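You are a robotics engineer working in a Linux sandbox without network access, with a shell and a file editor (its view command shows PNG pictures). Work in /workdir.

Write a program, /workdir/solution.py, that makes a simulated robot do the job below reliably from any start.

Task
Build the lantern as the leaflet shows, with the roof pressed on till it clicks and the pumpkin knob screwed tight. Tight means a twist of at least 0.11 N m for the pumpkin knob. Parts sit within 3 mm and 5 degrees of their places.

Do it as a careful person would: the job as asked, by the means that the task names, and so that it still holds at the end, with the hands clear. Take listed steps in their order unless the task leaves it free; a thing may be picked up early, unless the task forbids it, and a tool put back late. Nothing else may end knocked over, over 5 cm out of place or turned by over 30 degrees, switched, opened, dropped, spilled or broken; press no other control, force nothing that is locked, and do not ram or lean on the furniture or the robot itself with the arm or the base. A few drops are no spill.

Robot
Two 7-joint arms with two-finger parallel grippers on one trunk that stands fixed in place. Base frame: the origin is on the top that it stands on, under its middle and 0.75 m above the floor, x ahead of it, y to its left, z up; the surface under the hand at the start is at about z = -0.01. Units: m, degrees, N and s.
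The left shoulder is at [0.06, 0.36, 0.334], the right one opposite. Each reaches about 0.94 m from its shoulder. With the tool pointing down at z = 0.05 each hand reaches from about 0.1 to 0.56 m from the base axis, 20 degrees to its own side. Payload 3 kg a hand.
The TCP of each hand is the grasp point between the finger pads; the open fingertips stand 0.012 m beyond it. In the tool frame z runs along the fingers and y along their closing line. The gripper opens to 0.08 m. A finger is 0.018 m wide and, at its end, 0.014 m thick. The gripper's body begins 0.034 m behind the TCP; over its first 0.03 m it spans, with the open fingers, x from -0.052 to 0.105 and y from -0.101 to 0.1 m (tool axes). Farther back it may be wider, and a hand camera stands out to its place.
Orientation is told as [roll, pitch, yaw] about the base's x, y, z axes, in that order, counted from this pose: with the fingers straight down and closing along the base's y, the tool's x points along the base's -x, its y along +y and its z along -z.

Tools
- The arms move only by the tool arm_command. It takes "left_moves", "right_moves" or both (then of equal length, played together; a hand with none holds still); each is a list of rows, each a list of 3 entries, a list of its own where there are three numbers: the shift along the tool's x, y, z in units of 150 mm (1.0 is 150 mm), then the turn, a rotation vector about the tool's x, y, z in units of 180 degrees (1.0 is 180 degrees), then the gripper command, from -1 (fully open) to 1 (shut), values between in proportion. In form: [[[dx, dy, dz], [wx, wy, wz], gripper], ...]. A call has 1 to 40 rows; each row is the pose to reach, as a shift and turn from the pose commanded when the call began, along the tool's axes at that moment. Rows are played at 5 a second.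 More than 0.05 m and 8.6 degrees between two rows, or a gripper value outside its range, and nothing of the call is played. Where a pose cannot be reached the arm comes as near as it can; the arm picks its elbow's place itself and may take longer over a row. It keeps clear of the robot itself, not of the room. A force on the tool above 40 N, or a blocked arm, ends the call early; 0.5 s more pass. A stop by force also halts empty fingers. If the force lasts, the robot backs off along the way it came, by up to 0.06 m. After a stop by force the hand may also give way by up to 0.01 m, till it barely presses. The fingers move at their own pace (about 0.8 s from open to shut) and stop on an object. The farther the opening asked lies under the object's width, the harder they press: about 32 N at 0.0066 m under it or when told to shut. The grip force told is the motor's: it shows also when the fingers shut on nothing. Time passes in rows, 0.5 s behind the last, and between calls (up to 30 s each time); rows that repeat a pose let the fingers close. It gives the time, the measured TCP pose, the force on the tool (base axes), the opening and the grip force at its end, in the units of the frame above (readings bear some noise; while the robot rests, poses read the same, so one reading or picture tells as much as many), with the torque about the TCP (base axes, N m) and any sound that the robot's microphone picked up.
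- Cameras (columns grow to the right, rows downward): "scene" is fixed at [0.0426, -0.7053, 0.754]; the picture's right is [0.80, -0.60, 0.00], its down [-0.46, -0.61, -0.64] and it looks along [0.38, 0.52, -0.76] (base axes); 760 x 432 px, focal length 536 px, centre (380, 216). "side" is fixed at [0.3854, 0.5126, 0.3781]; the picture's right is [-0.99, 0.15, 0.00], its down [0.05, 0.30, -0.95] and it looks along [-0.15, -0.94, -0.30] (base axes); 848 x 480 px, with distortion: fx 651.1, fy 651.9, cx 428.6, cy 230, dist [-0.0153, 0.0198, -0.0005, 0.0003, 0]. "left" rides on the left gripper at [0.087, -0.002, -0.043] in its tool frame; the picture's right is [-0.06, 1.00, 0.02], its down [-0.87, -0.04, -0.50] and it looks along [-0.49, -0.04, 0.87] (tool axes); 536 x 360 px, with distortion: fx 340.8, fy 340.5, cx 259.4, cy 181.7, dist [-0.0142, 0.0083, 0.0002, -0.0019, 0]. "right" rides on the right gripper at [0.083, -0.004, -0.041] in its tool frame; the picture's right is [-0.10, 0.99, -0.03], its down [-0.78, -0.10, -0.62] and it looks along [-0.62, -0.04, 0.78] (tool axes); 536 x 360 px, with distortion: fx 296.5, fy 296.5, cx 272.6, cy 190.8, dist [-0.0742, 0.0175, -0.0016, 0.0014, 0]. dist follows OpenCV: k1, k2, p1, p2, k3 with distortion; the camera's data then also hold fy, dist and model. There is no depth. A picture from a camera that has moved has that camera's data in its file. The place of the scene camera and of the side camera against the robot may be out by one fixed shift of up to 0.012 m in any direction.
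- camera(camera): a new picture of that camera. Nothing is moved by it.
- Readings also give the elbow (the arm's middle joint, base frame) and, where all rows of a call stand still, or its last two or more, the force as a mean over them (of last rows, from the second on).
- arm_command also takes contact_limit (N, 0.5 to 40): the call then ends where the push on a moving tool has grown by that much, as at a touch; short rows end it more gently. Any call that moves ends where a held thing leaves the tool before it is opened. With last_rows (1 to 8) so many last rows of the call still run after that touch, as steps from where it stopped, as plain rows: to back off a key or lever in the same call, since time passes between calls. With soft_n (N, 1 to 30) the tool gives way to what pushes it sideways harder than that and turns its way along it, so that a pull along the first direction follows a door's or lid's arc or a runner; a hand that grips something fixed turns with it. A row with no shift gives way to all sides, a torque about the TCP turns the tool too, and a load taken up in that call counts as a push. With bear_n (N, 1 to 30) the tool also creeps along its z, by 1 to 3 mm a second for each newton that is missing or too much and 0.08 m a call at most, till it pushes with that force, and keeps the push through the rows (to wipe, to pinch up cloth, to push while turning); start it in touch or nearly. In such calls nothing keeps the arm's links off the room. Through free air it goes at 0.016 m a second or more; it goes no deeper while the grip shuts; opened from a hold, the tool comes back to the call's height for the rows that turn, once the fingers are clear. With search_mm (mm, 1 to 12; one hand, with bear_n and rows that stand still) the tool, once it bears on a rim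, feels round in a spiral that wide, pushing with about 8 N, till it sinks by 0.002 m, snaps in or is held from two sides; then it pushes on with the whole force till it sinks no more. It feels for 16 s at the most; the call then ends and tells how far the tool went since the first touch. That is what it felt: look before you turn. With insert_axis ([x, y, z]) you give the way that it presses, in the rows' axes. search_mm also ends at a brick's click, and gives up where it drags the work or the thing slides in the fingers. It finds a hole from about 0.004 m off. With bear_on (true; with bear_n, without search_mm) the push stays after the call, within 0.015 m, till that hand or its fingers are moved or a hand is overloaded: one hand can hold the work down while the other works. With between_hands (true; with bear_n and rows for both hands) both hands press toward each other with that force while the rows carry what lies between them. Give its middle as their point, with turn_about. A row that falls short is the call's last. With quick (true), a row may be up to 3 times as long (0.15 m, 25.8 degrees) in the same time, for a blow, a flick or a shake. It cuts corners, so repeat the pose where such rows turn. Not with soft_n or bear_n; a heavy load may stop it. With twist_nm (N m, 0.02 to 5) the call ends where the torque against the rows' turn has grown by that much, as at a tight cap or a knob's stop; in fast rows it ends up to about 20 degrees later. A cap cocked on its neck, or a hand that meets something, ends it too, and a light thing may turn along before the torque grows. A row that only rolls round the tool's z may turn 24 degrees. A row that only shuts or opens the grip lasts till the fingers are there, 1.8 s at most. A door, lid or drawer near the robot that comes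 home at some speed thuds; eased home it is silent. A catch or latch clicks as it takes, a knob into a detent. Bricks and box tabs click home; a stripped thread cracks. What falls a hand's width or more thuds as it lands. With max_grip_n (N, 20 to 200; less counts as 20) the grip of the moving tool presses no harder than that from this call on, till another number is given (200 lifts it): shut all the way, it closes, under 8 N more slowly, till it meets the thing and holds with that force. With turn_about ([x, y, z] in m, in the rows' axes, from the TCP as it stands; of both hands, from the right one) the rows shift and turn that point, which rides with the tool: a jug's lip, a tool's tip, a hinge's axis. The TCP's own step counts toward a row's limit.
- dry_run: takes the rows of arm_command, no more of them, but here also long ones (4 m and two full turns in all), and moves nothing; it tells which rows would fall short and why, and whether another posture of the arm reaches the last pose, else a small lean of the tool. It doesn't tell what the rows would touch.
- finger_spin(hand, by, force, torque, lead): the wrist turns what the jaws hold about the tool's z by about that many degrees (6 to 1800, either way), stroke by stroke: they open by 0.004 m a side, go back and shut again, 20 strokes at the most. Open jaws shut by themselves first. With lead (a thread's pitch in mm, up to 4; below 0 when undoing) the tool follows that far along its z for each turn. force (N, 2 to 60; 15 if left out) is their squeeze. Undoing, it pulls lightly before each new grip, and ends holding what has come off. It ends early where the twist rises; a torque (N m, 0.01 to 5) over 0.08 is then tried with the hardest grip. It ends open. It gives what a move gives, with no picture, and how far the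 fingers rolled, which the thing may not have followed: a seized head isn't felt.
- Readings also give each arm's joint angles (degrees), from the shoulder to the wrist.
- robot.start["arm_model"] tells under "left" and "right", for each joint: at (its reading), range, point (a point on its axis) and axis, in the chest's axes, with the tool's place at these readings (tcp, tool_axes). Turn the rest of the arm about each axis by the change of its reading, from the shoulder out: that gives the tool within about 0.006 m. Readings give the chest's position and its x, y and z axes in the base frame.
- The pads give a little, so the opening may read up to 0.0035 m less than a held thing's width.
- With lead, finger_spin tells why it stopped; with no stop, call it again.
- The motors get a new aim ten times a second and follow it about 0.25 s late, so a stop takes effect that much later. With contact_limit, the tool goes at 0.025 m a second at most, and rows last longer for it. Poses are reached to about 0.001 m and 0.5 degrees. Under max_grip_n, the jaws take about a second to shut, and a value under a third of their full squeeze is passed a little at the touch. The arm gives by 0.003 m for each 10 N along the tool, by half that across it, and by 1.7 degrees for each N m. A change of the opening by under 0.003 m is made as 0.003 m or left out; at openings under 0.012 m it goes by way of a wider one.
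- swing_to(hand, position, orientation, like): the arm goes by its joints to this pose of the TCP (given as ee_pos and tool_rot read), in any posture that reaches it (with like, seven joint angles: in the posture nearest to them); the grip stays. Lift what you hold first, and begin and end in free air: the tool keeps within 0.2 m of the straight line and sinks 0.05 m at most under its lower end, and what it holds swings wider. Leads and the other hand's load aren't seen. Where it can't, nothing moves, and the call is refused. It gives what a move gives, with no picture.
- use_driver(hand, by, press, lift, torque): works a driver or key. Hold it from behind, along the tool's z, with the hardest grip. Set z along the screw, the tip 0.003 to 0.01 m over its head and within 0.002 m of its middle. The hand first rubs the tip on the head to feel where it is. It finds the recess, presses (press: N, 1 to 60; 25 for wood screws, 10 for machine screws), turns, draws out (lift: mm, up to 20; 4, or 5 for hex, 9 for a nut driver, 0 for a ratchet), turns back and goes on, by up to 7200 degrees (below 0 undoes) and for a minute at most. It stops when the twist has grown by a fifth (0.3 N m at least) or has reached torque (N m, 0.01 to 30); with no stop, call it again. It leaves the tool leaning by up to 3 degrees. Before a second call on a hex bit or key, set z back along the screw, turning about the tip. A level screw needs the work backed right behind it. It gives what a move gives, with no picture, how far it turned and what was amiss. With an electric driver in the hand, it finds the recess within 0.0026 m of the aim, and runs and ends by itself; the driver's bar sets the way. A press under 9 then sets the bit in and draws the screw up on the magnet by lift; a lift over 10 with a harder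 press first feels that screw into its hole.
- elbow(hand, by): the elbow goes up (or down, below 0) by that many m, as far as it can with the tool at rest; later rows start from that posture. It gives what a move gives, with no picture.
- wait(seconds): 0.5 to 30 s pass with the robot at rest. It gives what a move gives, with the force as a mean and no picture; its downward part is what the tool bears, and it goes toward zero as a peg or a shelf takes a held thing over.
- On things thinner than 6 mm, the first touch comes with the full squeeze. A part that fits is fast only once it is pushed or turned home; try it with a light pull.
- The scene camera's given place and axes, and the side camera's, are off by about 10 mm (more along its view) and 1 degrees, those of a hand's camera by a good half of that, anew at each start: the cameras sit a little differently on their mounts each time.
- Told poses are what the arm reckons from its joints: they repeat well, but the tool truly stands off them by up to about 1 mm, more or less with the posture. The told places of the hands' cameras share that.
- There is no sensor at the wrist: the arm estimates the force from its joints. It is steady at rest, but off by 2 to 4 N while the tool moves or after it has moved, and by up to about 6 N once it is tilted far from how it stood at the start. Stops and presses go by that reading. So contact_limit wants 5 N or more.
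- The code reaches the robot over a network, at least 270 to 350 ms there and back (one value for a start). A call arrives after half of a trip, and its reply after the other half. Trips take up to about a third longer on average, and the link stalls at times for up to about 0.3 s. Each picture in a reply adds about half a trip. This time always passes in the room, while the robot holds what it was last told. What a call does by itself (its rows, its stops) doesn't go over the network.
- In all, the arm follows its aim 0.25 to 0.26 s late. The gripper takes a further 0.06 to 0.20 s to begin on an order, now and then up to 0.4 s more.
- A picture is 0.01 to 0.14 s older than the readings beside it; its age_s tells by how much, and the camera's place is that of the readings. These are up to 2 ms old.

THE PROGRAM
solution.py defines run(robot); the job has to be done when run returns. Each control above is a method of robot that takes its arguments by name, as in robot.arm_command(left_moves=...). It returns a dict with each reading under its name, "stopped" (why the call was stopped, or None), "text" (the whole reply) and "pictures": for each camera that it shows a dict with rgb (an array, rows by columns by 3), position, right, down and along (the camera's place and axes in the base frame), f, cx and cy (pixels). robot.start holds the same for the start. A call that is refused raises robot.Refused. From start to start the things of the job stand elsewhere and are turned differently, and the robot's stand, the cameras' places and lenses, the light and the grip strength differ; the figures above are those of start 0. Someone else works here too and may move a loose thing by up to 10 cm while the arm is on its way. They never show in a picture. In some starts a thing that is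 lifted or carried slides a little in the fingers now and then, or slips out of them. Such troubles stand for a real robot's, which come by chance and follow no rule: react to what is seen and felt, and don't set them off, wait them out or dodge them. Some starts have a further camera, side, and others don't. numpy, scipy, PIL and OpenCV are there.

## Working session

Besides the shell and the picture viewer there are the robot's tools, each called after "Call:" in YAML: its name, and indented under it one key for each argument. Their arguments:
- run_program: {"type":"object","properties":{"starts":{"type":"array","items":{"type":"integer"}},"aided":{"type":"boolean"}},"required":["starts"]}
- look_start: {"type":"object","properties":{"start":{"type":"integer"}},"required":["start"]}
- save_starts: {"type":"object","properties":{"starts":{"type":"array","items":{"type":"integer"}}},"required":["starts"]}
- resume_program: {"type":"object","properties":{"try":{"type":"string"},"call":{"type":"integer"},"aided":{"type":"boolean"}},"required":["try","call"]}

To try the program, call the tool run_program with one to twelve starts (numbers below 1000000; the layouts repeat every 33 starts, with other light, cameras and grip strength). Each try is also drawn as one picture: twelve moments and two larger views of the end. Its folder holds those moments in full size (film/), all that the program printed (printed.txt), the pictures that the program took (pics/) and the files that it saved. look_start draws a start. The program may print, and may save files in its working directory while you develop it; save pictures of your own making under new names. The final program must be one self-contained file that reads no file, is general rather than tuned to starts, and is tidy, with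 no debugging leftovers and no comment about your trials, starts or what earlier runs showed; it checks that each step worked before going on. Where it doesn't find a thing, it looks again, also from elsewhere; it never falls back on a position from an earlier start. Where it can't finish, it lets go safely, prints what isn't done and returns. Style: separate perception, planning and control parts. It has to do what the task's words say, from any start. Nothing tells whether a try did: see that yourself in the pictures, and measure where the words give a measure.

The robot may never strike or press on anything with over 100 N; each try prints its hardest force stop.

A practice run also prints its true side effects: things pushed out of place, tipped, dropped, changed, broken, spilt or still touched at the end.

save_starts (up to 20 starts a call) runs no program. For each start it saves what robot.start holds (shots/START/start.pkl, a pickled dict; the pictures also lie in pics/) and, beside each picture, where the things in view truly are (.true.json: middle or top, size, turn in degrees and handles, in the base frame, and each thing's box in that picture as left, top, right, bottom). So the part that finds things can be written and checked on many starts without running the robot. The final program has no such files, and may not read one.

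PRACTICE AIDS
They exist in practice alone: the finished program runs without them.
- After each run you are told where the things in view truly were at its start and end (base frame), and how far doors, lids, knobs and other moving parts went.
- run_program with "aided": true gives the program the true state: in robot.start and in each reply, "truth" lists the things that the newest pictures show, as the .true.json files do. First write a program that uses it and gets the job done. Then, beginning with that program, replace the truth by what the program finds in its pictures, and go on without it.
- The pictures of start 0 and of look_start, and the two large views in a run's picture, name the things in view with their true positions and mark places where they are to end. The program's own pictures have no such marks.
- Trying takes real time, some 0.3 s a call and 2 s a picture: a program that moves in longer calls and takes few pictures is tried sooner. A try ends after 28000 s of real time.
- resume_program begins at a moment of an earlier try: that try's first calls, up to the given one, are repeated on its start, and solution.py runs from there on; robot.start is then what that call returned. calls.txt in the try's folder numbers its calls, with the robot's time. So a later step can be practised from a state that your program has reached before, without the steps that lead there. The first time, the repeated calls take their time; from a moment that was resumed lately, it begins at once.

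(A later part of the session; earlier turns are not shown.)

```bash
cd /workdir && cat src/00_head.py src/12_parts.py src/28_scene.py src/42_mover.py
```

```text
"""Builds the toy lantern: candle, four panes, roof and pumpkin knob.

The file has four parts: geometry, perception, planning and control.
Lengths are in metres and angles in radians, except where the robot is spoken to.
"""
import itertools
from collections import namedtuple

import cv2
import numpy as np
from scipy import ndimage
from scipy.optimize import linear_sum_assignment
from scipy.spatial import ConvexHull, cKDTree
from scipy.spatial.transform import Rotation

# ======================================================================================
# GEOMETRY
# ======================================================================================

MM = 0.001
DEG = np.pi / 180
HANDS = ("left", "right")
UP = np.array([0.0, 0.0, 1.0])
TOOL_DOWN = np.diag([-1.0, 1.0, -1.0])
TABLE = np.array([(-0.1, -1.0), (0.7, 0.5)])  # the corners of the area that is searched
FENCE = np.array([(-0.4, -1.0), (0.62, 0.9)])  # the arms stay in here, clear of the walls
TALLEST = 0.28  # no thing on the table is higher


def other(hand):
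    return HANDS[1 - HANDS.index(hand)]


def wrap(angle, period=2 * np.pi):
    return (angle + period / 2) % period - period / 2


def unit(v):
    return v / np.maximum(np.linalg.norm(v, axis=-1, keepdims=True), 1e-12)


def ramp(x, zero, one):
    return np.clip((x - zero) / (one - zero), 0, 1)


def turn(axis, angle):
    """Rotation matrices about coordinate axis 0, 1 or 2; the angle may be an array."""
    c, s = np.cos(angle), np.sin(angle)
    i, j = (axis + 1) % 3, (axis + 2) % 3
    rot = np.zeros(np.shape(angle) + (3, 3))
    rot[..., axis, axis] = 1
    rot[..., i, i], rot[..., j, j], rot[..., i, j], rot[..., j, i] = c, c, -s, s
    return rot


def rot_exp(vector):
    return Rotation.from_rotvec(vector).as_matrix()


def rot_log(rot):
    return Rotation.from_matrix(rot).as_rotvec()


def pose(position=(0, 0, 0), rot=np.eye(3)):
    """4 x 4 poses from positions and rotations."""
    position, rot = np.asarray(position, float), np.asarray(rot, float)
    out = np.zeros(np.broadcast_shapes(position.shape[:-1], rot.shape[:-2]) + (4, 4))
    out[..., :3, :3], out[..., :3, 3], out[..., 3, 3] = rot, position, 1
    return out


def inverse(p):
    rot = np.swapaxes(p[..., :3, :3], -1, -2)
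    return pose(-(rot @ p[..., :3, 3:])[..., 0], rot)


def apply(p, points):
    return np.asarray(points) @ p[:3, :3].T + p[:3, 3]


def shifted(p, shift):
    """The pose moved along the base's axes."""
    return pose(p[..., :3, 3] + shift, p[..., :3, :3])


def nudge(step):
    """The pose for a step of three shifts and a rotation vector."""
    return pose(step[:3], rot_exp(step[3:]))


def blend(a, b, share):
    """The pose that share of the way from a to b."""
    step = inverse(a) @ b
    return a @ nudge(share * np.append(step[:3, 3], rot_log(step[:3, :3])))


def upright(x, y, z, yaw=0.0):
    return pose((x, y, z), turn(2, yaw))


def yaw_of(p):
    return np.arctan2(p[1, 0], p[0, 0])


def lean_of(p):
    return np.arccos(np.clip(p[2, 2], -1, 1))


def gap(a, b):
    """Distance and angle between two poses."""
    return (np.linalg.norm(a[:3, 3] - b[:3, 3]),
            np.linalg.norm(rot_log(a[:3, :3].T @ b[:3, :3])))


def thinned(points, cell):
    return points[np.unique(np.round(points / cell), axis=0, return_index=True)[1]]


BLACK, STEEL, ORANGE, YELLOW, GREEN, PURPLE, CREAM, GOLD, WOOD, VIVID = range(10)
FLOOR, RING_TOP, POST_TOP, SLOT, ROOF_SEAT = 0.014, 0.0205, 0.092, 0.048, 0.085
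BOSS_TOP, STUD_TOP = 0.0534, 0.062
PANE_HALF, PANE_TOP = 0.0445, 0.077
HOLDER_SLOTS = [pose((0, y, 0.007)) for y in (-0.069, -0.023, 0.023, 0.069)]

# In the leaflet's order, which also runs clockwise round the frame as seen from above.
PANES = {"yellow pane": YELLOW, "purple pane": PURPLE, "green pane": GREEN, "orange pane": ORANGE}

# Where each part belongs, in the order of the work: (the part that takes it, its pose there).
SEATS = {"candle": ("frame", pose(FLOOR * UP)),
         **{name: ("frame", pose(rot=turn(2, -k * np.pi / 2)) @ pose((0, SLOT, FLOOR))) for k, name in enumerate(PANES)},
         "roof": ("frame", pose(ROOF_SEAT * UP)), "knob": ("roof", pose(BOSS_TOP * UP))}


def frame_shape():
    solids = [squared(BLACK, [(0.058, 0), (0.058, FLOOR - MM), (0.057, FLOOR)]),
              turned(GOLD, [(0.0235, RING_TOP - 0.3 * MM), (0.0235, RING_TOP)], 48),
              turned(BLACK, [(0.0195, RING_TOP), (0.0195, RING_TOP + 0.01 * MM)], 48)]
    post, height = (0.045, 0.055), (FLOOR, POST_TOP - 0.3 * MM)
    for yaw in np.arange(4) * np.pi / 2:
        solids.append(block(BLACK, post, post, height, yaw))
        for rib in ((0.0415, 0.046), (0.05, 0.055)):
            solids.append(block(BLACK, (0.0415, 0.045), rib, height, yaw))
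            solids.append(block(BLACK, rib, (0.0415, 0.045), height, yaw))
    return Shape(*solids)


SHAPES = {
    "frame": frame_shape(),
    "holder": Shape(block(WOOD, (-0.04, 0.04), (-0.088, 0.088), (0, 0.018))),
    "roof": Shape(squared(BLACK, [(0.061, 0), (0.061, 0.0095), (0.02, 0.033)]),
                  turned(BLACK, [(0.0176, 0.033), (0.0176, BOSS_TOP)]),
                  turned(STEEL, [(0.0025, BOSS_TOP), (0.0025, STUD_TOP)], 16)),
    "candle": Shape(turned(CREAM, [(0.019, 0), (0.019, 0.055)], 48),
                    turned(GOLD, [(0.002, 0.053), (0.0045, 0.06), (0.0007, 0.071)], 12)),
    "knob": Shape(turned(ORANGE, [(0.0157 * np.cos(a), 0.013 + 0.012 * np.sin(a))
                                  for a in np.linspace(-1.2, 1.2, 9)], 24),
                  turned(ORANGE, [(0.0098, 0), (0.0098, 0.006)], 24),
                  turned(GREEN, [(0.0026, 0.022), (0.0021, 0.029)], 12)),
    **{name: Shape(block(colour, (-PANE_HALF, PANE_HALF), (-0.0015, 0.0015), (0, PANE_TOP), gloss=16 * DEG))
       for name, colour in PANES.items()},
}
FULL_HOLDER = Shape(Solid(VIVID, SHAPES["holder"].solids[0].corners),
                    *(Solid(VIVID, apply(slot, SHAPES["green pane"].solids[0].corners)) for slot in HOLDER_SLOTS))


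class Scene:
    """What is known about the table: where the parts are and what else stands there."""

    STANCE = spread(0.5, 0.5, 0.5, 0.08, 0.08, 0.08)
    GRIP = spread(0.5, 0.1, 0.5, 0.15, 0.5, 0.15)
    SEATED = spread(0.5, 0.5, 3, 0.7, 0.7, 0.5)

    def __init__(self):
        self.belief, self.stances, self.serial = Belief(), {}, itertools.count()
        self.clutter, self.homes, self.taken_from = np.zeros((0, 3)), {}, None
        self.belief.put("table", None, pose((0, 0, -0.005)), spread(0, 0, 8))
        for hand in HANDS:
            self.belief.put(hand, None, pose(), spread(4, 4, 5, 0.5, 0.5, 0.5))

    def level(self):
        return self.belief.place("table")[2, 3]

    def seat(self, name):
        return self.belief.place(SEATS[name][0]) @ SEATS[name][1]

    def base_of(self, name):
        """The thing on the table that carries the part, or the part itself."""
        return self.belief.chain(name)[1]

    def held(self, hand):
        """The part in this hand, if any."""
        holds = hand in self.stances and self.belief.parents.get("grip") == self.stances[hand][0]
        return self.belief.children("grip")[0] if holds else None

    def grasp(self, name):
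        """The tool's pose in the frame of the part that it holds."""
        return inverse(self.belief.poses["grip"] @ self.belief.poses[name])

    def stand(self, hand, q, told):
        """Notes a hand's posture. The error of its told pose changes as far as the posture does."""
        belief, node = self.belief, next(self.serial)
        if hand in self.stances:
            old, old_q, old_told = self.stances[hand]
            share = np.exp(-np.linalg.norm(q - old_q) / (200 * DEG) - 0.01)
            kept = blend(pose(), inverse(old_told) @ belief.poses[old], share)
            belief.put(node, None, told @ kept, self.STANCE * np.sqrt(1 - share ** 2))
            belief.inherit(node, old, share)
            belief.parents = {child: node if parent == old else parent for child, parent in belief.parents.items()}
        else:
            belief.put(node, None, told, self.STANCE)
        self.stances[hand] = node, q, told
        return node

    def take(self, hand, name, grasp):
        self.taken_from = self.belief.parents[name], self.belief.poses[name]
        self.belief.put("grip", self.stances[hand][0], pose(), self.GRIP)
        self.belief.put(name, "grip", inverse(grasp), np.zeros(6))
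        self.unsettle(name)

    def leave(self, name, parent, local):
        """Notes that the held part now stands on the table or in another part."""
        self.belief.put(name, parent, local, on_table(name) if parent == "table" else self.SEATED / (1 + 2 * (name == "knob")))
        self.belief.drop("grip")

    def unsettle(self, name, scale=1.0):
        """Allows for the part to have slipped in the fingers or to have been nudged."""
        parent = self.belief.parents[name]
        if parent == "grip":
            self.belief.loosen("grip", scale * spread(2, 0, 2, pitch=0.3 if name == "knob" else 3))
            self.belief.loosen(name, scale * spread(0, 0, 0, yaw=4 * (name == "roof")))
        else:
            self.belief.loosen(self.base_of(name), scale * 0.3 * on_table(self.base_of(name)))
            if parent != "table":
                self.belief.loosen(name, min(scale, 1) * (IN_HOLDER if parent == "holder" else self.SEATED))

    def update(self, views, names):
        """Takes in the views. Returns those of the named parts that they do not confirm; fingers may hide a held one."""
        trials = []
        for scale, reaches in ((0, (12, 8, 5, 3, 2, 2)), (3, (30, 22, 15, 10, 6, 3, 2, 2))):
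            for name in names:
                self.unsettle(name, scale)
            belief, tally = fit(self.belief, views, self.belief.parts(), reaches)
            DEBUG("update", views, belief, tally, names)
            names = [name for name in names if belief.parents[name] != "grip" or tally[name][:, 1].sum() > 12]
            shares = [support(tally[name]) for name in names]
            trials.append((sum(shares) - 0.03 * scale, self.belief.copy(), reaches, belief, tally))
            if min(shares, default=1) > CONFIRMED:
                break
        _, prior, reaches, self.belief, tally = max(trials, key=lambda trial: trial[0])
        confirmed = [part for part, counts in tally.items() if support(counts) > STILL_THERE]
        if any(counts[:, 1].sum() > 20 for part, counts in tally.items() if part not in confirmed):
            self.belief = fit(prior, views, confirmed, reaches)[0]
        return [name for name in names if name not in confirmed]

    def lower(self, name, depth):
        """Notes that the part should have sunk by that much."""
        self.belief.poses[name] = shifted(self.belief.poses[name], -depth * UP)
        self.belief.loosen(name, np.pad((0.2, 0.2, 0.7), (0, 3)) * depth)

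    def turned_along(self, views, angle):
        """Follows the frame, which may have turned by up to that angle. Returns how far it did."""
        self.age()
        before, trials = self.belief.poses["frame"], []
        group = [part for part in self.belief.parts() if "frame" in self.belief.chain(part)]
        for guess in np.linspace(0, angle, int(abs(angle) / (8 * DEG)) + 2):
            prior = self.belief.copy()
            prior.poses["frame"] = before @ pose(rot=turn(2, guess))
            prior.loosen("frame", 0.3 * on_table("frame"))
            belief, tally = fit(prior, views, group, (12, 8, 5, 3, 2, 2))
            trials.append((support(np.vstack(list(tally.values()))), belief))
            DEBUG("update", views, belief, tally, [])
            if trials[-1][0] > 0.7:
                break
        self.belief = max(trials, key=lambda trial: trial[0])[1]
        return yaw_of(inverse(before) @ self.belief.poses["frame"])

    def age(self):
        """Lets old measurements fade, so that an error in them does not last."""
        belief, current = self.belief, [stance[0] for stance in self.stances.values()]
        for node in [node for node in belief.poses if isinstance(node, int) and node not in current]:
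            belief.drop(node)
        for part in belief.children("table"):
            belief.loosen(part, 0.015 * on_table(part))
        for pane in belief.children("holder"):
            belief.loosen(pane, 0.25 * IN_HOLDER)

    def search(self, views, name):
        """Looks for a part anywhere on the table."""
        belief = find(self.belief, views, name)
        if belief:
            self.belief, self.homes[name] = belief, belief.place(name)[:3, 3]
        return belief is not None

    def obstacles(self, without=()):
        """Points on everything, but for the given nodes and what they carry."""
        belief = self.belief
        return np.vstack([self.clutter] + [apply(belief.place(part), SHAPES[part].skin) for part in belief.parts()
                                           if not set(belief.chain(part)) & set(without)])


class Mover:
    """Brings the arms from posture to posture, clear of the things and of each other."""

    def __init__(self, rig, scene, planner):
        self.rig, self.scene, self.planner = rig, scene, planner
        self.rng = np.random.default_rng(0)

    def note(self, hand):
        self.scene.stand(hand, self.rig.joints(hand), self.rig.tool(hand))

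    def space(self, hand):
        for side in filter(self.scene.held, HANDS):
            self.note(side)
        return self.planner.space(hand, self.rig.width(hand), self.rig.joints(other(hand)))

    def draw_back(self, hand):
        """Takes the hand up or back in a straight line, if that gives it more room."""
        rig, space, here = self.rig, self.space(hand), self.rig.aim[hand]
        slanted = turn(2, np.arange(8) * np.pi / 4) @ unit(np.array([1.0, 0, 1]))
        ways, lengths = np.vstack([UP, unit(UP - here[:3, 2]), -here[:3, 2], slanted]), np.arange(13) * 0.01
        tools = shifted(here, ways[:, None] * lengths[:, None]).reshape(-1, 4, 4)
        q, reached = space.arm.follow(np.tile(rig.joints(hand), (len(tools), 1)), tools)
        room = space.swing_room(q).reshape(len(ways), -1)
        fine = (reached & (space.arm.margin(q) > DEG) & (q[:, 3] < -30 * DEG)).reshape(room.shape)
        fine = np.cumprod(fine & (room > min(room[0, 0] - 0.004, 0.01)), axis=1) > 0
        merit = np.minimum(room, 0.03) - 0.02 * lengths
        merit[-len(slanted):] -= 0.008
        best = np.where(fine, merit, -1).argmax()
        if best % len(lengths):
            rig.go(hand, tools[best], hold=0)

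    def _swing(self, hand, goal):
        rig, avoided = self.rig, []
        while abs(goal - rig.joints(hand)).max() > DEG:
            self.draw_back(hand)
            route = self.space(hand).route(rig.joints(hand), goal, self.rng, avoided) if len(avoided) < 3 else None
            if route is None:
                return False
            avoided.append(rig.swing(hand, route))
            if avoided[-1] is None:
                break
        return True

    def park(self, hand, other_postures):
        """Rests the arm where it leaves room for these postures of the other."""
        parks = self.planner.resting_postures(hand, self.rig.joints(hand), other_postures)
        return any(self._swing(hand, q) for q in parks[self.space(hand).swing_room(parks) > 0.015][:3])

    def travel(self, hand, postures):
        """Swings to the first of the postures, with the other arm clear of them all."""
        rig, neighbour = self.rig, other(hand)
        for attempt in range(3):
            if attempt == 2:
                self.park(hand, np.vstack([rig.joints(neighbour), self.planner.parks[neighbour]]))
            if attempt:
                clear = self.park(neighbour, np.vstack([postures, rig.joints(hand)]))
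            else:
                clear = self.planner.room_between(hand, postures, rig.joints(neighbour)[None])[0] > 0.06
            if clear and self._swing(hand, postures[0]):
                return
        raise Setback(f"the {hand} arm finds no way")

    def visit(self, hand, postures):
        """Swings to the first of the postures to which there is a way, while the other arm stays."""
        return any(self._swing(hand, q) for q in postures)


class Watcher:
    """Points the hands' cameras at things and passes the pictures on to the scene."""

    def __init__(self, mover):
        self.mover, self.rig, self.scene, self.planner = mover, mover.rig, mover.scene, mover.planner

    def views(self, *hands):
        rig, views = self.rig, []
        rig.rest()
        for hand in hands:
            picture, bracket = rig.picture(hand), rig.arms[hand].bracket
            stance = self.scene.stand(hand, rig.joints(hand), camera_pose(picture) @ inverse(bracket))
            views.append(View(picture, hand, stance, bracket, rig.balls()))
        return views

    def look(self, hands, *names):
        """Measures the parts afresh. Returns those that are not where they should be."""
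        views = self.views(*hands)
        self.scene.age()
        return self.scene.update(views, names)

    def sweep(self):
        """Pictures of the whole table from above."""
        views = []
        for hand, order in (("right", 1), ("left", -1)):
            if not self.scene.held(hand):
                costs, postures = self.planner.space(hand, 0.08).reach(survey_poses(self.rig.arms[hand])[::order, None])
                for track in postures[np.isfinite(costs)]:
                    self.mover.travel(hand, track)
                    views += self.views(hand)
        return views

    def survey(self):
        """Finds all parts and maps what else stands on the table."""
        scene, views = self.scene, self.sweep()
        missing = [name for name in CUES if name not in scene.belief.poses and not scene.search(views, name)]
        scene.update(views, [])
        bodies = np.vstack([TRUNK] + [arm.foot for arm in self.rig.arms.values()])
        scene.clutter = map_clutter(scene.belief, views, bodies, self.mover.rng)
        scene.age()
        if missing:
            raise Setback("not found: " + ", ".join(missing))

    def aim(self, hand, targets, distance, wish, other_postures=()):
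        """Brings the hand's camera to where it sees the targets; the other arm stays. Tells whether it could."""
        others = np.array([*other_postures, self.rig.joints(other(hand))])
        return self.mover.visit(hand, self.planner.viewpoints(hand, self.rig.joints(hand), others, targets, distance, wish))

    def relocate(self, name):
        """Finds a thing again that has moved: from above its last place, from the sides, then everywhere."""
        scene, rig, views, used = self.scene, self.rig, [], [-UP]
        last = scene.belief.place(name)[:3, 3]
        targets = last + turn(2, np.arange(4) * np.pi / 2) @ (0.05, 0, 0.05)
        hands = sorted((hand for hand in HANDS if not scene.held(hand)),
                       key=lambda hand: np.linalg.norm(rig.tool(hand)[:3, 3] - last))
        for hand in (hands[0], hands[0], hands[-1], hands[-1]):
            self.mover.park(other(hand), rig.joints(hand)[None])
            if self.aim(hand, targets, 0.36, lambda out: 6 * (1 - out[:, 2]) + 6 * ramp((out @ np.transpose(used)).max(1), 0.8, 1)):
                views += self.views(hand)
                used.append(unit(scene.belief.camera(views[-1])[:3, 3] - last))
                if len(views) > 1 and scene.search(views, name):
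                    return
        if not scene.search(views + self.sweep(), name):
            raise Setback(f"the {name} is not to be found")
```

```bash
cd /workdir && cat src/30_space.py src/32_planner.py
```

```text
# ======================================================================================
# PLANNING
# ======================================================================================

def crowding(room, least, plenty):
    """A cost that is 0 with plenty of room, 1 with the least, and infinite below that."""
    return np.where(room < least, np.inf, ramp(room, plenty, least) ** 2)


def best_of_each(index, cost, count):
    """Positions of the cheapest finite entries for each value of the index."""
    order = np.lexsort((cost, index))
    rank = np.arange(len(order)) - np.searchsorted(index[order], index[order])
    return order[(rank < count) & np.isfinite(cost[order])]


def joint_steps(start, end, step=3 * DEG):
    return np.linspace(start, end, int(abs(end - start).max() / step) + 2)


class Space:
    """Where one arm can go with its load, among points on the things and fixed balls of the robot."""

    PLENTY = 0.04

    def __init__(self, arm, opening, load, points, level, fixed, keep_out):
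        self.arm, self.level, self.fixed, self.keep_out = arm, level, fixed, keep_out
        self.tool_balls, self.guard = np.vstack([arm.gripper(opening), *load]), arm.guard(opening)
        self.tree = cKDTree(points, balanced_tree=False)
        self.top = points[:, 2].max(initial=level)

    def gaps(self, balls):
        """The gap between each ball and the table with the things on it."""
        gaps = np.minimum(balls[..., 2] - balls[..., 3] - self.level, self.PLENTY)
        low = balls[..., 2] - balls[..., 3] < self.top + self.PLENTY
        for chosen in (low & (balls[..., 3] < 0.025), low & (balls[..., 3] >= 0.025)):
            if chosen.any():
                near = balls[chosen]
                distance = self.tree.query(near[:, :3], eps=0.02,
                                           distance_upper_bound=near[:, 3].max() + self.PLENTY)[0]
                gaps[chosen] = np.minimum(gaps[chosen], distance - near[:, 3])
        return gaps

    def hand_room(self, tools):
        """The gap round the hand. The small balls are the fingertips, which need less of it."""
        balls = carried(tools, self.tool_balls)
        return np.min([(self.gaps(balls) * np.where(balls[..., 3] < 0.01, 3, 1)).min(-1),
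                       between(balls, np.vstack([self.fixed, self.arm.foot])),
                       2 * between(carried(tools, self.guard), self.keep_out)], axis=0)

    def arm_room(self, q):
        """The gap between the links and everything else, the arm's own hand included."""
        balls = self.arm.balls(q)
        shoulder, links, forearm = balls[..., :7, :], balls[..., 7:26, :], balls[..., 15:26, :]
        return np.min([self.gaps(links).min(-1), between(balls[..., :26, :], self.fixed),
                       between(forearm, np.vstack([self.arm.foot, self.keep_out])),
                       between(balls[..., 20:, :], shoulder),
                       (np.minimum(balls[..., :2] - FENCE[0], FENCE[1] - balls[..., :2])
                        - balls[..., 3:]).min((-1, -2))], axis=0)

    def awkwardness(self, q, roll=0.0):
        """The cost of a posture by itself; the last joint is to have that much roll to spare."""
        margins = np.minimum(q - self.arm.low, self.arm.high - q)
        margins[..., 6] -= roll
        return (crowding(margins, 1.5 * DEG, 20 * DEG).sum(-1) + crowding(-q[..., 3], 33 * DEG, 60 * DEG)
                + 0.25 * (q[..., 2] ** 2 + q[..., 4] ** 2) + 0.2 * ramp(margins[..., 6], 90 * DEG, 0))

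    def reach(self, tracks, roll=0.0):
        """The cost of each track of tool poses, and the postures along it."""
        room = self.hand_room(tracks[:, -1])
        room[room > 0] = self.hand_room(tracks[room > 0]).min(1)
        crowded = 2 * crowding(room, 0.002, 0.025)
        live = np.flatnonzero(np.isfinite(crowded))
        index, q = self.arm.solve(tracks[live, -1])
        eased = best_of_each(index, abs(q[:, 4]), 1)
        q = np.vstack([q, self.arm.untwisted(q[eased], tracks[live[index[eased]], -1])])
        index, cost = live[np.append(index, index[eased])], self.awkwardness(q, roll)
        costs, best = np.full(len(tracks), np.inf), np.zeros(tracks.shape[:2] + (7,))
        plain, rest = best_of_each(index, cost, 14), best_of_each(index, cost, 200)
        for tried in (plain, np.setdiff1d(rest, plain)[::2]):
            tried = tried[np.isinf(costs[index[tried]])]
            found, costs[found], best[found] = self._trace(tracks, index[tried], q[tried], roll)
        return costs + crowded, best

    def _trace(self, tracks, index, q, roll):
        """Follows the tracks back from postures at their ends: the index, cost and postures of the best for each."""
        postures, cost = np.repeat(q[:, None], tracks.shape[1], axis=1), np.zeros(len(q))
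        for k in reversed(range(tracks.shape[1])):
            q, reached = self.arm.follow(postures[:, k], tracks[index, k])
            here = self.awkwardness(q, roll) + crowding(self.arm_room(q), 0.012, self.PLENTY)
            postures[:, :k + 1], cost = q[:, None], np.maximum(cost, np.where(reached, here, np.inf))
            kept = best_of_each(index, cost, 6 if k else 1)
            index, cost, postures = index[kept], cost[kept], postures[kept]
        return index, cost, postures

    def swing_room(self, q):
        return np.minimum(self.arm_room(q), self.hand_room(self.arm.tool(q)))

    def route(self, start, goal, rng, avoided=()):
        """Postures to swing through, past the avoided ones and ending with the goal; None where no way is found."""
        ends = np.array([start, goal])
        end_rooms = self.swing_room(ends) - 0.002

        def clear(q):
            away = np.linalg.norm(q[:, None] - ends, axis=2)
            wide = [np.linalg.norm(q - bad, axis=1) > 0.5 * np.linalg.norm(bad - ends, axis=1).min() for bad in avoided]
            return np.all([self.swing_room(q) >= np.minimum((end_rooms + 0.03 * away).min(1), 0.025), *wide], axis=0)

        def joined(a, b):
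            q = joint_steps(a, b)
            return bool(clear(q[len(q) // 8::len(q) // 4 + 1]).all() and clear(q).all())

        if joined(start, goal):
            return [goal]
        low, high = self.arm.low + 10 * DEG, self.arm.high - 10 * DEG
        high[3] = -45 * DEG
        outbound, inbound = [], []
        for scatter in (10, 15, 20, 25, 30, 40, 50, 60):
            stops = start + rng.random((60, 1)) * (goal - start) + rng.normal(0, scatter * DEG, (60, 7))
            stops = stops.clip(low, high)
            stops = stops[clear(stops)]
            for stop in sorted(stops, key=lambda q: np.linalg.norm(q - ends, axis=1).sum()):
                leaves, arrives = joined(start, stop), joined(stop, goal)
                if leaves and arrives:
                    return [stop, goal]
                pairs = [(stop, q) for q in inbound[-8:]] * leaves + [(q, stop) for q in outbound[-8:]] * arrives
                for pair in pairs:
                    if joined(*pair):
                        return [*pair, goal]
                outbound += [stop] * leaves
                inbound += [stop] * arrives
        return None


def looking(eyes, target, downs):
    """Camera poses at the eyes that face the target, with the picture's down as near as can be to downs."""
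    along = unit(target - eyes)
    right = unit(np.cross(downs, along))
    return pose(eyes, np.stack([right, np.cross(along, right), along], axis=-1))


def survey_poses(arm):
    """Tool poses on a zigzag round the arm's foot, from the middle outward, looking down."""
    bearings = arm.outward * np.linspace(-75, 93, 13) * DEG
    radial = turn(2, bearings)[:, :, 0]
    outer = (np.arange(len(bearings)) % 2)[:, None]
    foot = arm.shoulder * (1, 1, 0)
    eyes, targets = foot + (0.26 + 0.07 * outer) * radial + 0.48 * UP, foot + (0.29 + 0.24 * outer) * radial
    over_table = (targets[:, 1] > TABLE[0, 1]) & (targets[:, 1] < TABLE[1, 1])
    return looking(eyes, targets, radial)[over_table] @ inverse(arm.bracket)


# height: of the grip on the part; width: of the part there; opening: of the fingers round it;
# lift: of the part over its seat when it arrives; entry: how deep it goes into the seat.
Handling = namedtuple("Handling", "height width opening lift entry")
HANDLING = {"candle": Handling(0.046, 0.038, 0.05, 0.11, RING_TOP - FLOOR),
            "roof": Handling(0.047, 0.035, 0.052, 0.05, POST_TOP - ROOF_SEAT),
            "knob": Handling(0.013, 0.03, 0.042, 0.045, STUD_TOP - BOSS_TOP),
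            **dict.fromkeys(PANES, Handling(0.065, 0.003, 0.02, 0.11, POST_TOP - FLOOR))}
APPROACH, NEAR, HOP = 0.085, 0.03, 0.015
STROKE, LEAD = np.linspace(60, -60, 7) * DEG, MM / (2 * np.pi)  # the knob's turn for each grip, and its thread

# A hand holds the named part with the grasp and brings it to the place; the postures start with a hover.
Move = namedtuple("Move", "cost hand name grasp place postures")


def cheapest(moves):
    return min(moves, key=lambda move: move.cost, default=None)


def price(move, most=np.inf):
    return most if move is None else min(move.cost, most)


def grasps(name):
    """The ways to hold a part, plainest first: their costs, and tool poses all round it in its frame."""
    if name in PANES:
        tilts, rolls, shifts, depths = (0, 10, 20, 30, 45), (0,), (0, 15, 28), (0, 6)
    elif name == "knob":
        tilts, rolls, shifts, depths = (0, 10, 18, 24, 28, 36, 44, 52), (0, 8), (0, 4), (3.5, 8)
    elif name == "candle":
        tilts, rolls, shifts, depths = (0, 15, 25, 35, 45, 60), (0,), (0, 4), (0, 7)
    else:
        tilts, rolls, shifts, depths = (0, 10, 20), (0,), (0,), (0, 2.5)
    both_ways = (np.unique(np.outer(values, (-1, 1))) for values in (tilts, rolls, shifts))
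    tilt, roll, shift, depth = np.array(list(itertools.product(*both_ways, depths))).T
    costs = 0.3 * (tilt != 0) + (tilt / 40) ** 2 + abs(roll) / 15 + np.sqrt(abs(shift) / 30) + (depth - depths[0]) / 8
    holds = (pose(np.outer(shift, (MM, 0, 0)) + HANDLING[name].height * UP, turn(0, roll * DEG) @ turn(1, tilt * DEG))
             @ pose(np.outer(depth, MM * UP), TOOL_DOWN))
    turns = pose(rot=turn(2, np.linspace(0, 2 * np.pi, 2 if name in PANES else 24, endpoint=False)))
    return np.sort(costs), turns @ holds[np.argsort(costs), None]


def batches(costs, size):
    """Slices of growing length through rising costs, each with its least cost."""
    start = 0
    while start < len(costs):
        yield costs[start], slice(start, start + size)
        start, size = start + size, 2 * size


def standing(place):
    """The pose of a part that leans a little, once it is pushed upright."""
    return upright(*apply(place, 0.005 * UP) - 0.005 * UP, yaw_of(place))


def alike(name, place):
    """The poses in which the part looks the same as in this one."""
    return place @ pose(rot=turn(2, np.linspace(0, 2 * np.pi, SYMMETRY[name], endpoint=False)))


def backed(tool, distance):
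    return tool @ pose(-distance * UP)


class Planner:
    """Chooses hands, grasps, postures and points of view."""

    def __init__(self, arms, scene):
        self.arms, self.scene = arms, scene
        self.refused = {hand: [] for hand in HANDS}
        shapes = np.array([(0, -25, 0, -115, 0, 95, 0), (0, -10, 0, -50, 0, 80, 0)]) * DEG
        self.parks = {hand: np.array([shape + np.eye(7)[0] * arm.outward * bearing * DEG
                                      for shape in shapes for bearing in (0, 25, 50, 75, 100)])
                      for hand, arm in arms.items()}

    def space(self, hand, opening, other_q=None, without=()):
        """The room for one arm and its load; with no posture given, the other arm is expected to make way."""
        arm, neighbour, scene = self.arms[hand], self.arms[other(hand)], self.scene
        fixed, held = [POLE, neighbour.foot], scene.held(hand)
        if other_q is not None:
            fixed.append(neighbour.balls(other_q).reshape(-1, 4) + (0, 0, 0, 0.01))
        load = carried(inverse(scene.grasp(held)), SHAPES[held].balls) if held and held not in without else []
        points = np.vstack([scene.obstacles([held, *without]), POLE_FOOT.skin, arm.plate, neighbour.plate])
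        return Space(arm, opening, load, points, scene.level() if len(scene.clutter) else TALLEST,
                     np.vstack(fixed), np.vstack([arm.keep_out, neighbour.keep_out]))

    def room_between(self, hand, postures, other_postures):
        """The gap between a run of postures of the hand's arm and each of the other arm's postures."""
        balls = self.arms[hand].balls(postures)
        return np.stack([between(balls, rest).min(-1) for rest in self.arms[other(hand)].balls(other_postures)], -1)

    def resting_postures(self, hand, q, other_postures):
        """The postures in which the arm is out of the other's way, best first."""
        parks = self.parks[hand]
        costs = (3 * crowding(self.room_between(other(hand), other_postures, parks), 0.02, 0.15)
                 + 0.3 * np.linalg.norm(parks - q, axis=1))
        return parks[np.argsort(costs)[:np.isfinite(costs).sum()]]

    def _reach(self, hand, space, track, roll=0.0):
        tracks = np.stack(track, -3)
        flat = tracks.reshape((-1,) + tracks.shape[-3:])
        costs, postures = space.reach(flat, roll)
        live = np.isfinite(costs)
        costs[live] += crowding(self.room_between(hand, postures[live], self.parks[other(hand)]).max(-1), 0.025, 0.07)
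        for tool in self.refused[hand]:
            costs += 8 * ramp(np.linalg.norm((flat[:, -1] - tool) * (1, 1, 1, 15), axis=(1, 2)), 0.5, 0)
        return costs.reshape(tracks.shape[:-3]), postures.reshape(tracks.shape[:-2] + (7,))

    def _picks(self, hand, space, name, source, holds):
        tools = source @ holds
        costs, postures = self._reach(hand, space, [backed(tools, APPROACH), backed(tools, NEAR),
                                                    shifted(tools, HOP * UP), tools])
        live = np.isfinite(costs) & (tools[..., 2, 2] > -0.999) & (name not in PANES)
        for distance in (NEAR, APPROACH):
            swept = carried(shifted(source, HOP * UP - distance * tools[live, :3, 2]), SHAPES[name].balls)
            costs[live] += crowding(space.gaps(swept).min(-1), -0.003, 0.005)
        return costs, postures

    def _placings(self, hand, space, name, tools, final):
        screwed = final and name == "knob"
        track = [shifted(tools, share * HANDLING[name].lift * UP) for share in (1, 0.4, 0)]
        costs, postures = self._reach(hand, space, track, screwed * (STROKE[0] + 10 * DEG))
        if final and name in ("roof", "knob"):
            square = (tools[..., 2, 2] < -np.cos(7 * DEG))
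            costs += np.where(square, 0, np.inf if screwed else 4)
        if screwed:
            costs += crowding(space.hand_room(tools[..., None, :, :] @ pose(rot=turn(2, STROKE))).min(-1), 0.003, 0.025)
        return costs, postures

    def transfer(self, name, source, goal, final=True):
        """The best way to take the part at the source and set it down at the goal; either may be left out."""
        best, (style_costs, styles) = None, grasps(name)
        spaces = {hand: self.space(hand, HANDLING[name].opening, without=[name]) for hand in HANDS}
        if name == "knob" and final and goal is not None:
            style_costs, styles = style_costs[:1], styles[:1]
        for (least, batch), (hand, space) in itertools.product(batches(style_costs, 1), spaces.items()):
            if least > price(best):
                break
            holds = styles[batch]
            costs, postures = np.zeros(holds.shape[:2]), np.zeros(holds.shape[:2])
            if source is not None:
                costs, postures = self._picks(hand, space, name, source, holds)
            live = np.isfinite(costs).any(1)
            if goal is not None and live.any():
                ends = self._placings(hand, space, name, goal @ holds[live], final)[0]
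                costs[live] += np.tile(ends.reshape(len(ends), SYMMETRY[name], -1).min(1), SYMMETRY[name])
            costs += style_costs[batch, None]
            k = np.unravel_index(costs.argmin(), costs.shape)
            if costs[k] < price(best):
                best = Move(costs[k], hand, name, holds[k], goal, postures[k])
        return best

    def free_spots(self, name, count):
        """Places where the part could stand clear of everything and is easy to reach."""
        spots = table_grid([(0.1, -0.75), (0.46, 0.3)], 0.01, self.scene.level()).reshape(-1, 3)
        points = np.vstack([self.scene.obstacles([name]), POLE_FOOT.skin] + [arm.plate for arm in self.arms.values()])
        room = cKDTree(points[:, :2]).query(spots[:, :2])[0] - np.linalg.norm(SHAPES[name].skin[:, :2], axis=1).max()
        reaches = np.array([np.linalg.norm((spots - arm.shoulder)[:, :2], axis=1) for arm in self.arms.values()])
        cost = crowding(room, 0.01, 0.07) + crowding(reaches.min(0), 0.2, 0.34) + ramp(reaches.max(0), 0.68, 0.79)
        chosen = []
        while len(chosen) < count and np.isfinite(cost).any():
            chosen.append(spots[cost.argmin()])
            cost[np.linalg.norm(spots - chosen[-1], axis=1) < 0.07] = np.inf
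        return [pose(spot) for spot in chosen]

    def relay(self, name):
        """The best way to bring the part to a free spot from which it can be fitted."""
        source, seat = standing(self.scene.belief.place(name)), self.scene.seat(name)
        onward = [(price(self.transfer(name, spot, seat)), spot) for spot in self.free_spots(name, 8)]
        best, pick = None, price(self.transfer(name, source, None))
        for cost, spot in sorted(onward, key=lambda entry: entry[0]):
            if cost + pick + 1 < price(best):
                move = self.transfer(name, source, spot, False)
                if cost + price(move) < price(best):
                    best = move._replace(cost=cost + move.cost)
        return best

    def trouble(self, name):
        """How hard it is to get the part to its seat. Only a pane cannot be set down on the way."""
        source, seat = standing(self.scene.belief.place(name)), self.scene.seat(name)
        ends = [(source, seat)] if name in PANES else [(source, None), (None, seat)]
        return sum(price(self.transfer(name, *pair), 20) * (1 + (pair[0] is None)) for pair in ends)

    def _drag(self, handle, shift):
        source, (style_costs, holds) = standing(self.scene.belief.place(handle)), grasps(handle)
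        tools, moves = source @ holds[:15], []
        for hand in HANDS:
            track = [backed(tools, APPROACH), shifted(backed(tools, APPROACH), shift), shifted(tools, shift), tools]
            costs, postures = self._reach(hand, self.space(hand, HANDLING[handle].opening, without=[handle]), track)
            costs += style_costs[:15, None]
            moves += [Move(costs[k], hand, handle, holds[k], shifted(source, shift), postures[k])
                      for k in zip(*np.nonzero(costs < np.inf))]
        return moves

    def _shifts(self, carrier):
        """Shifts that keep the frame or the holder near its place and clear of other things."""
        place = self.scene.belief.place(carrier)
        homeward = (self.scene.homes[carrier] - place[:3, 3]) * (1, 1, 0)
        if carrier == "holder":
            shifts = np.outer((-0.04, -0.025, 0.025, 0.04), place[:3, 1])
        else:
            shifts = homeward + turn(2, np.arange(8) * np.pi / 4) @ (0.036, 0, 0)
        around = np.vstack([self.scene.obstacles([carrier]), POLE_FOOT.skin] + [a.plate for a in self.arms.values()])
        tree, skin = cKDTree(around[:, :2]), apply(place, SHAPES[carrier].balls[:, :3])
        least = min(tree.query(skin[:, :2])[0].min(), 0.012)
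        return [shift for shift in shifts if np.linalg.norm(shift - homeward) < 0.043
                and all(tree.query((skin + share * shift)[:, :2])[0].min() >= least for share in (0.5, 1))]

    def shove(self, name):
        """A short drag of the frame or the holder, by a part in it, that makes the part much easier to fit."""
        belief, options = self.scene.belief, []
        now = self.trouble(name)
        if now < (5 if name in PANES else 9):
            return None
        for carrier in ("holder", "frame"):
            if belief.children(carrier):
                start = belief.poses[carrier]
                for shift in self._shifts(carrier):
                    belief.poses[carrier] = shifted(start, shift)
                    options.append((self.trouble(name), carrier, shift))
                belief.poses[carrier] = start
        for trouble, carrier, shift in sorted(options, key=lambda option: option[0]):
            if trouble < now - 2:
                handles = ["roof"] if "roof" in belief.children(carrier) else belief.children(carrier)
                move = cheapest(move for handle in handles for move in self._drag(handle, shift))
                if price(move) < now - 1:
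                    return move
        return None

    def set_down(self, hand, name, place, final):
        """The best way to bring the held part to the place, or None."""
        goals, grasp = alike(name, place), self.scene.grasp(name)
        space = self.space(hand, HANDLING[name].width + 0.01, without=[name])
        costs, postures = self._placings(hand, space, name, goals @ grasp, final)
        k = costs.argmin()
        return Move(costs[k], hand, name, grasp, goals[k], postures[k]) if costs[k] < np.inf else None

    def viewpoints(self, hand, q, other_postures, targets, distance, wish):
        """Postures from which the hand's camera sees the target points, best first.

        The wish gives a cost to each direction from the targets to the camera.
        """
        arm, middle = self.arms[hand], targets.mean(0)
        space = self.space(hand, 0.08, other_postures)
        bearing, rise, far = np.array(list(itertools.product(
            np.arange(0, 360, 20) * DEG, np.array([14, 27, 42, 58, 75]) * DEG, (1, 1.3, 1.75)))).T
        outward = (turn(2, bearing) @ turn(1, -rise))[:, :, 0]
        eyes = middle + distance * far[:, None] * outward
        rays = targets[:, None] + np.linspace(0.05, 0.9, 16)[:, None] * (eyes[:, None] - targets)[:, :, None]
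        rays = np.pad(rays, ((0, 0),) * 3 + ((0, 1),))
        neighbour = self.arms[other(hand)]
        bodies = np.vstack([neighbour.foot, neighbour.balls(other_postures[-1], neighbour.hand)])
        hidden = (between(rays, bodies) < 0.003) | (space.gaps(rays[:, :, 7:]).min(-1) < 0.007)
        merits = np.repeat(wish(outward) + 5 * hidden.mean(1) + 1.5 * (far - 1), 6)
        rolls = pose(rot=turn(2, np.arange(6) * np.pi / 3))
        tools = (looking(eyes, middle, -UP)[:, None] @ rolls @ inverse(arm.bracket)).reshape(-1, 4, 4)
        merits += crowding(space.hand_room(tools), 0.02, space.PLENTY)
        order, found = np.argsort(merits)[:np.isfinite(merits).sum()], []
        for least, batch in batches(merits[order], 40):
            if sum(cost < least + 1 for cost, _ in found) >= 4:
                break
            costs, postures = space.reach(tools[order[batch], None])
            costs += merits[order[batch]] + 0.12 * np.linalg.norm(postures[:, 0] - q, axis=1)
            costs += crowding(space.arm_room(postures[:, 0]), 0.025, space.PLENTY)
            found += [entry for entry in zip(costs, postures[:, 0]) if entry[0] < np.inf]
        return [posture for _, posture in sorted(found, key=lambda entry: entry[0])[:6]]
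```

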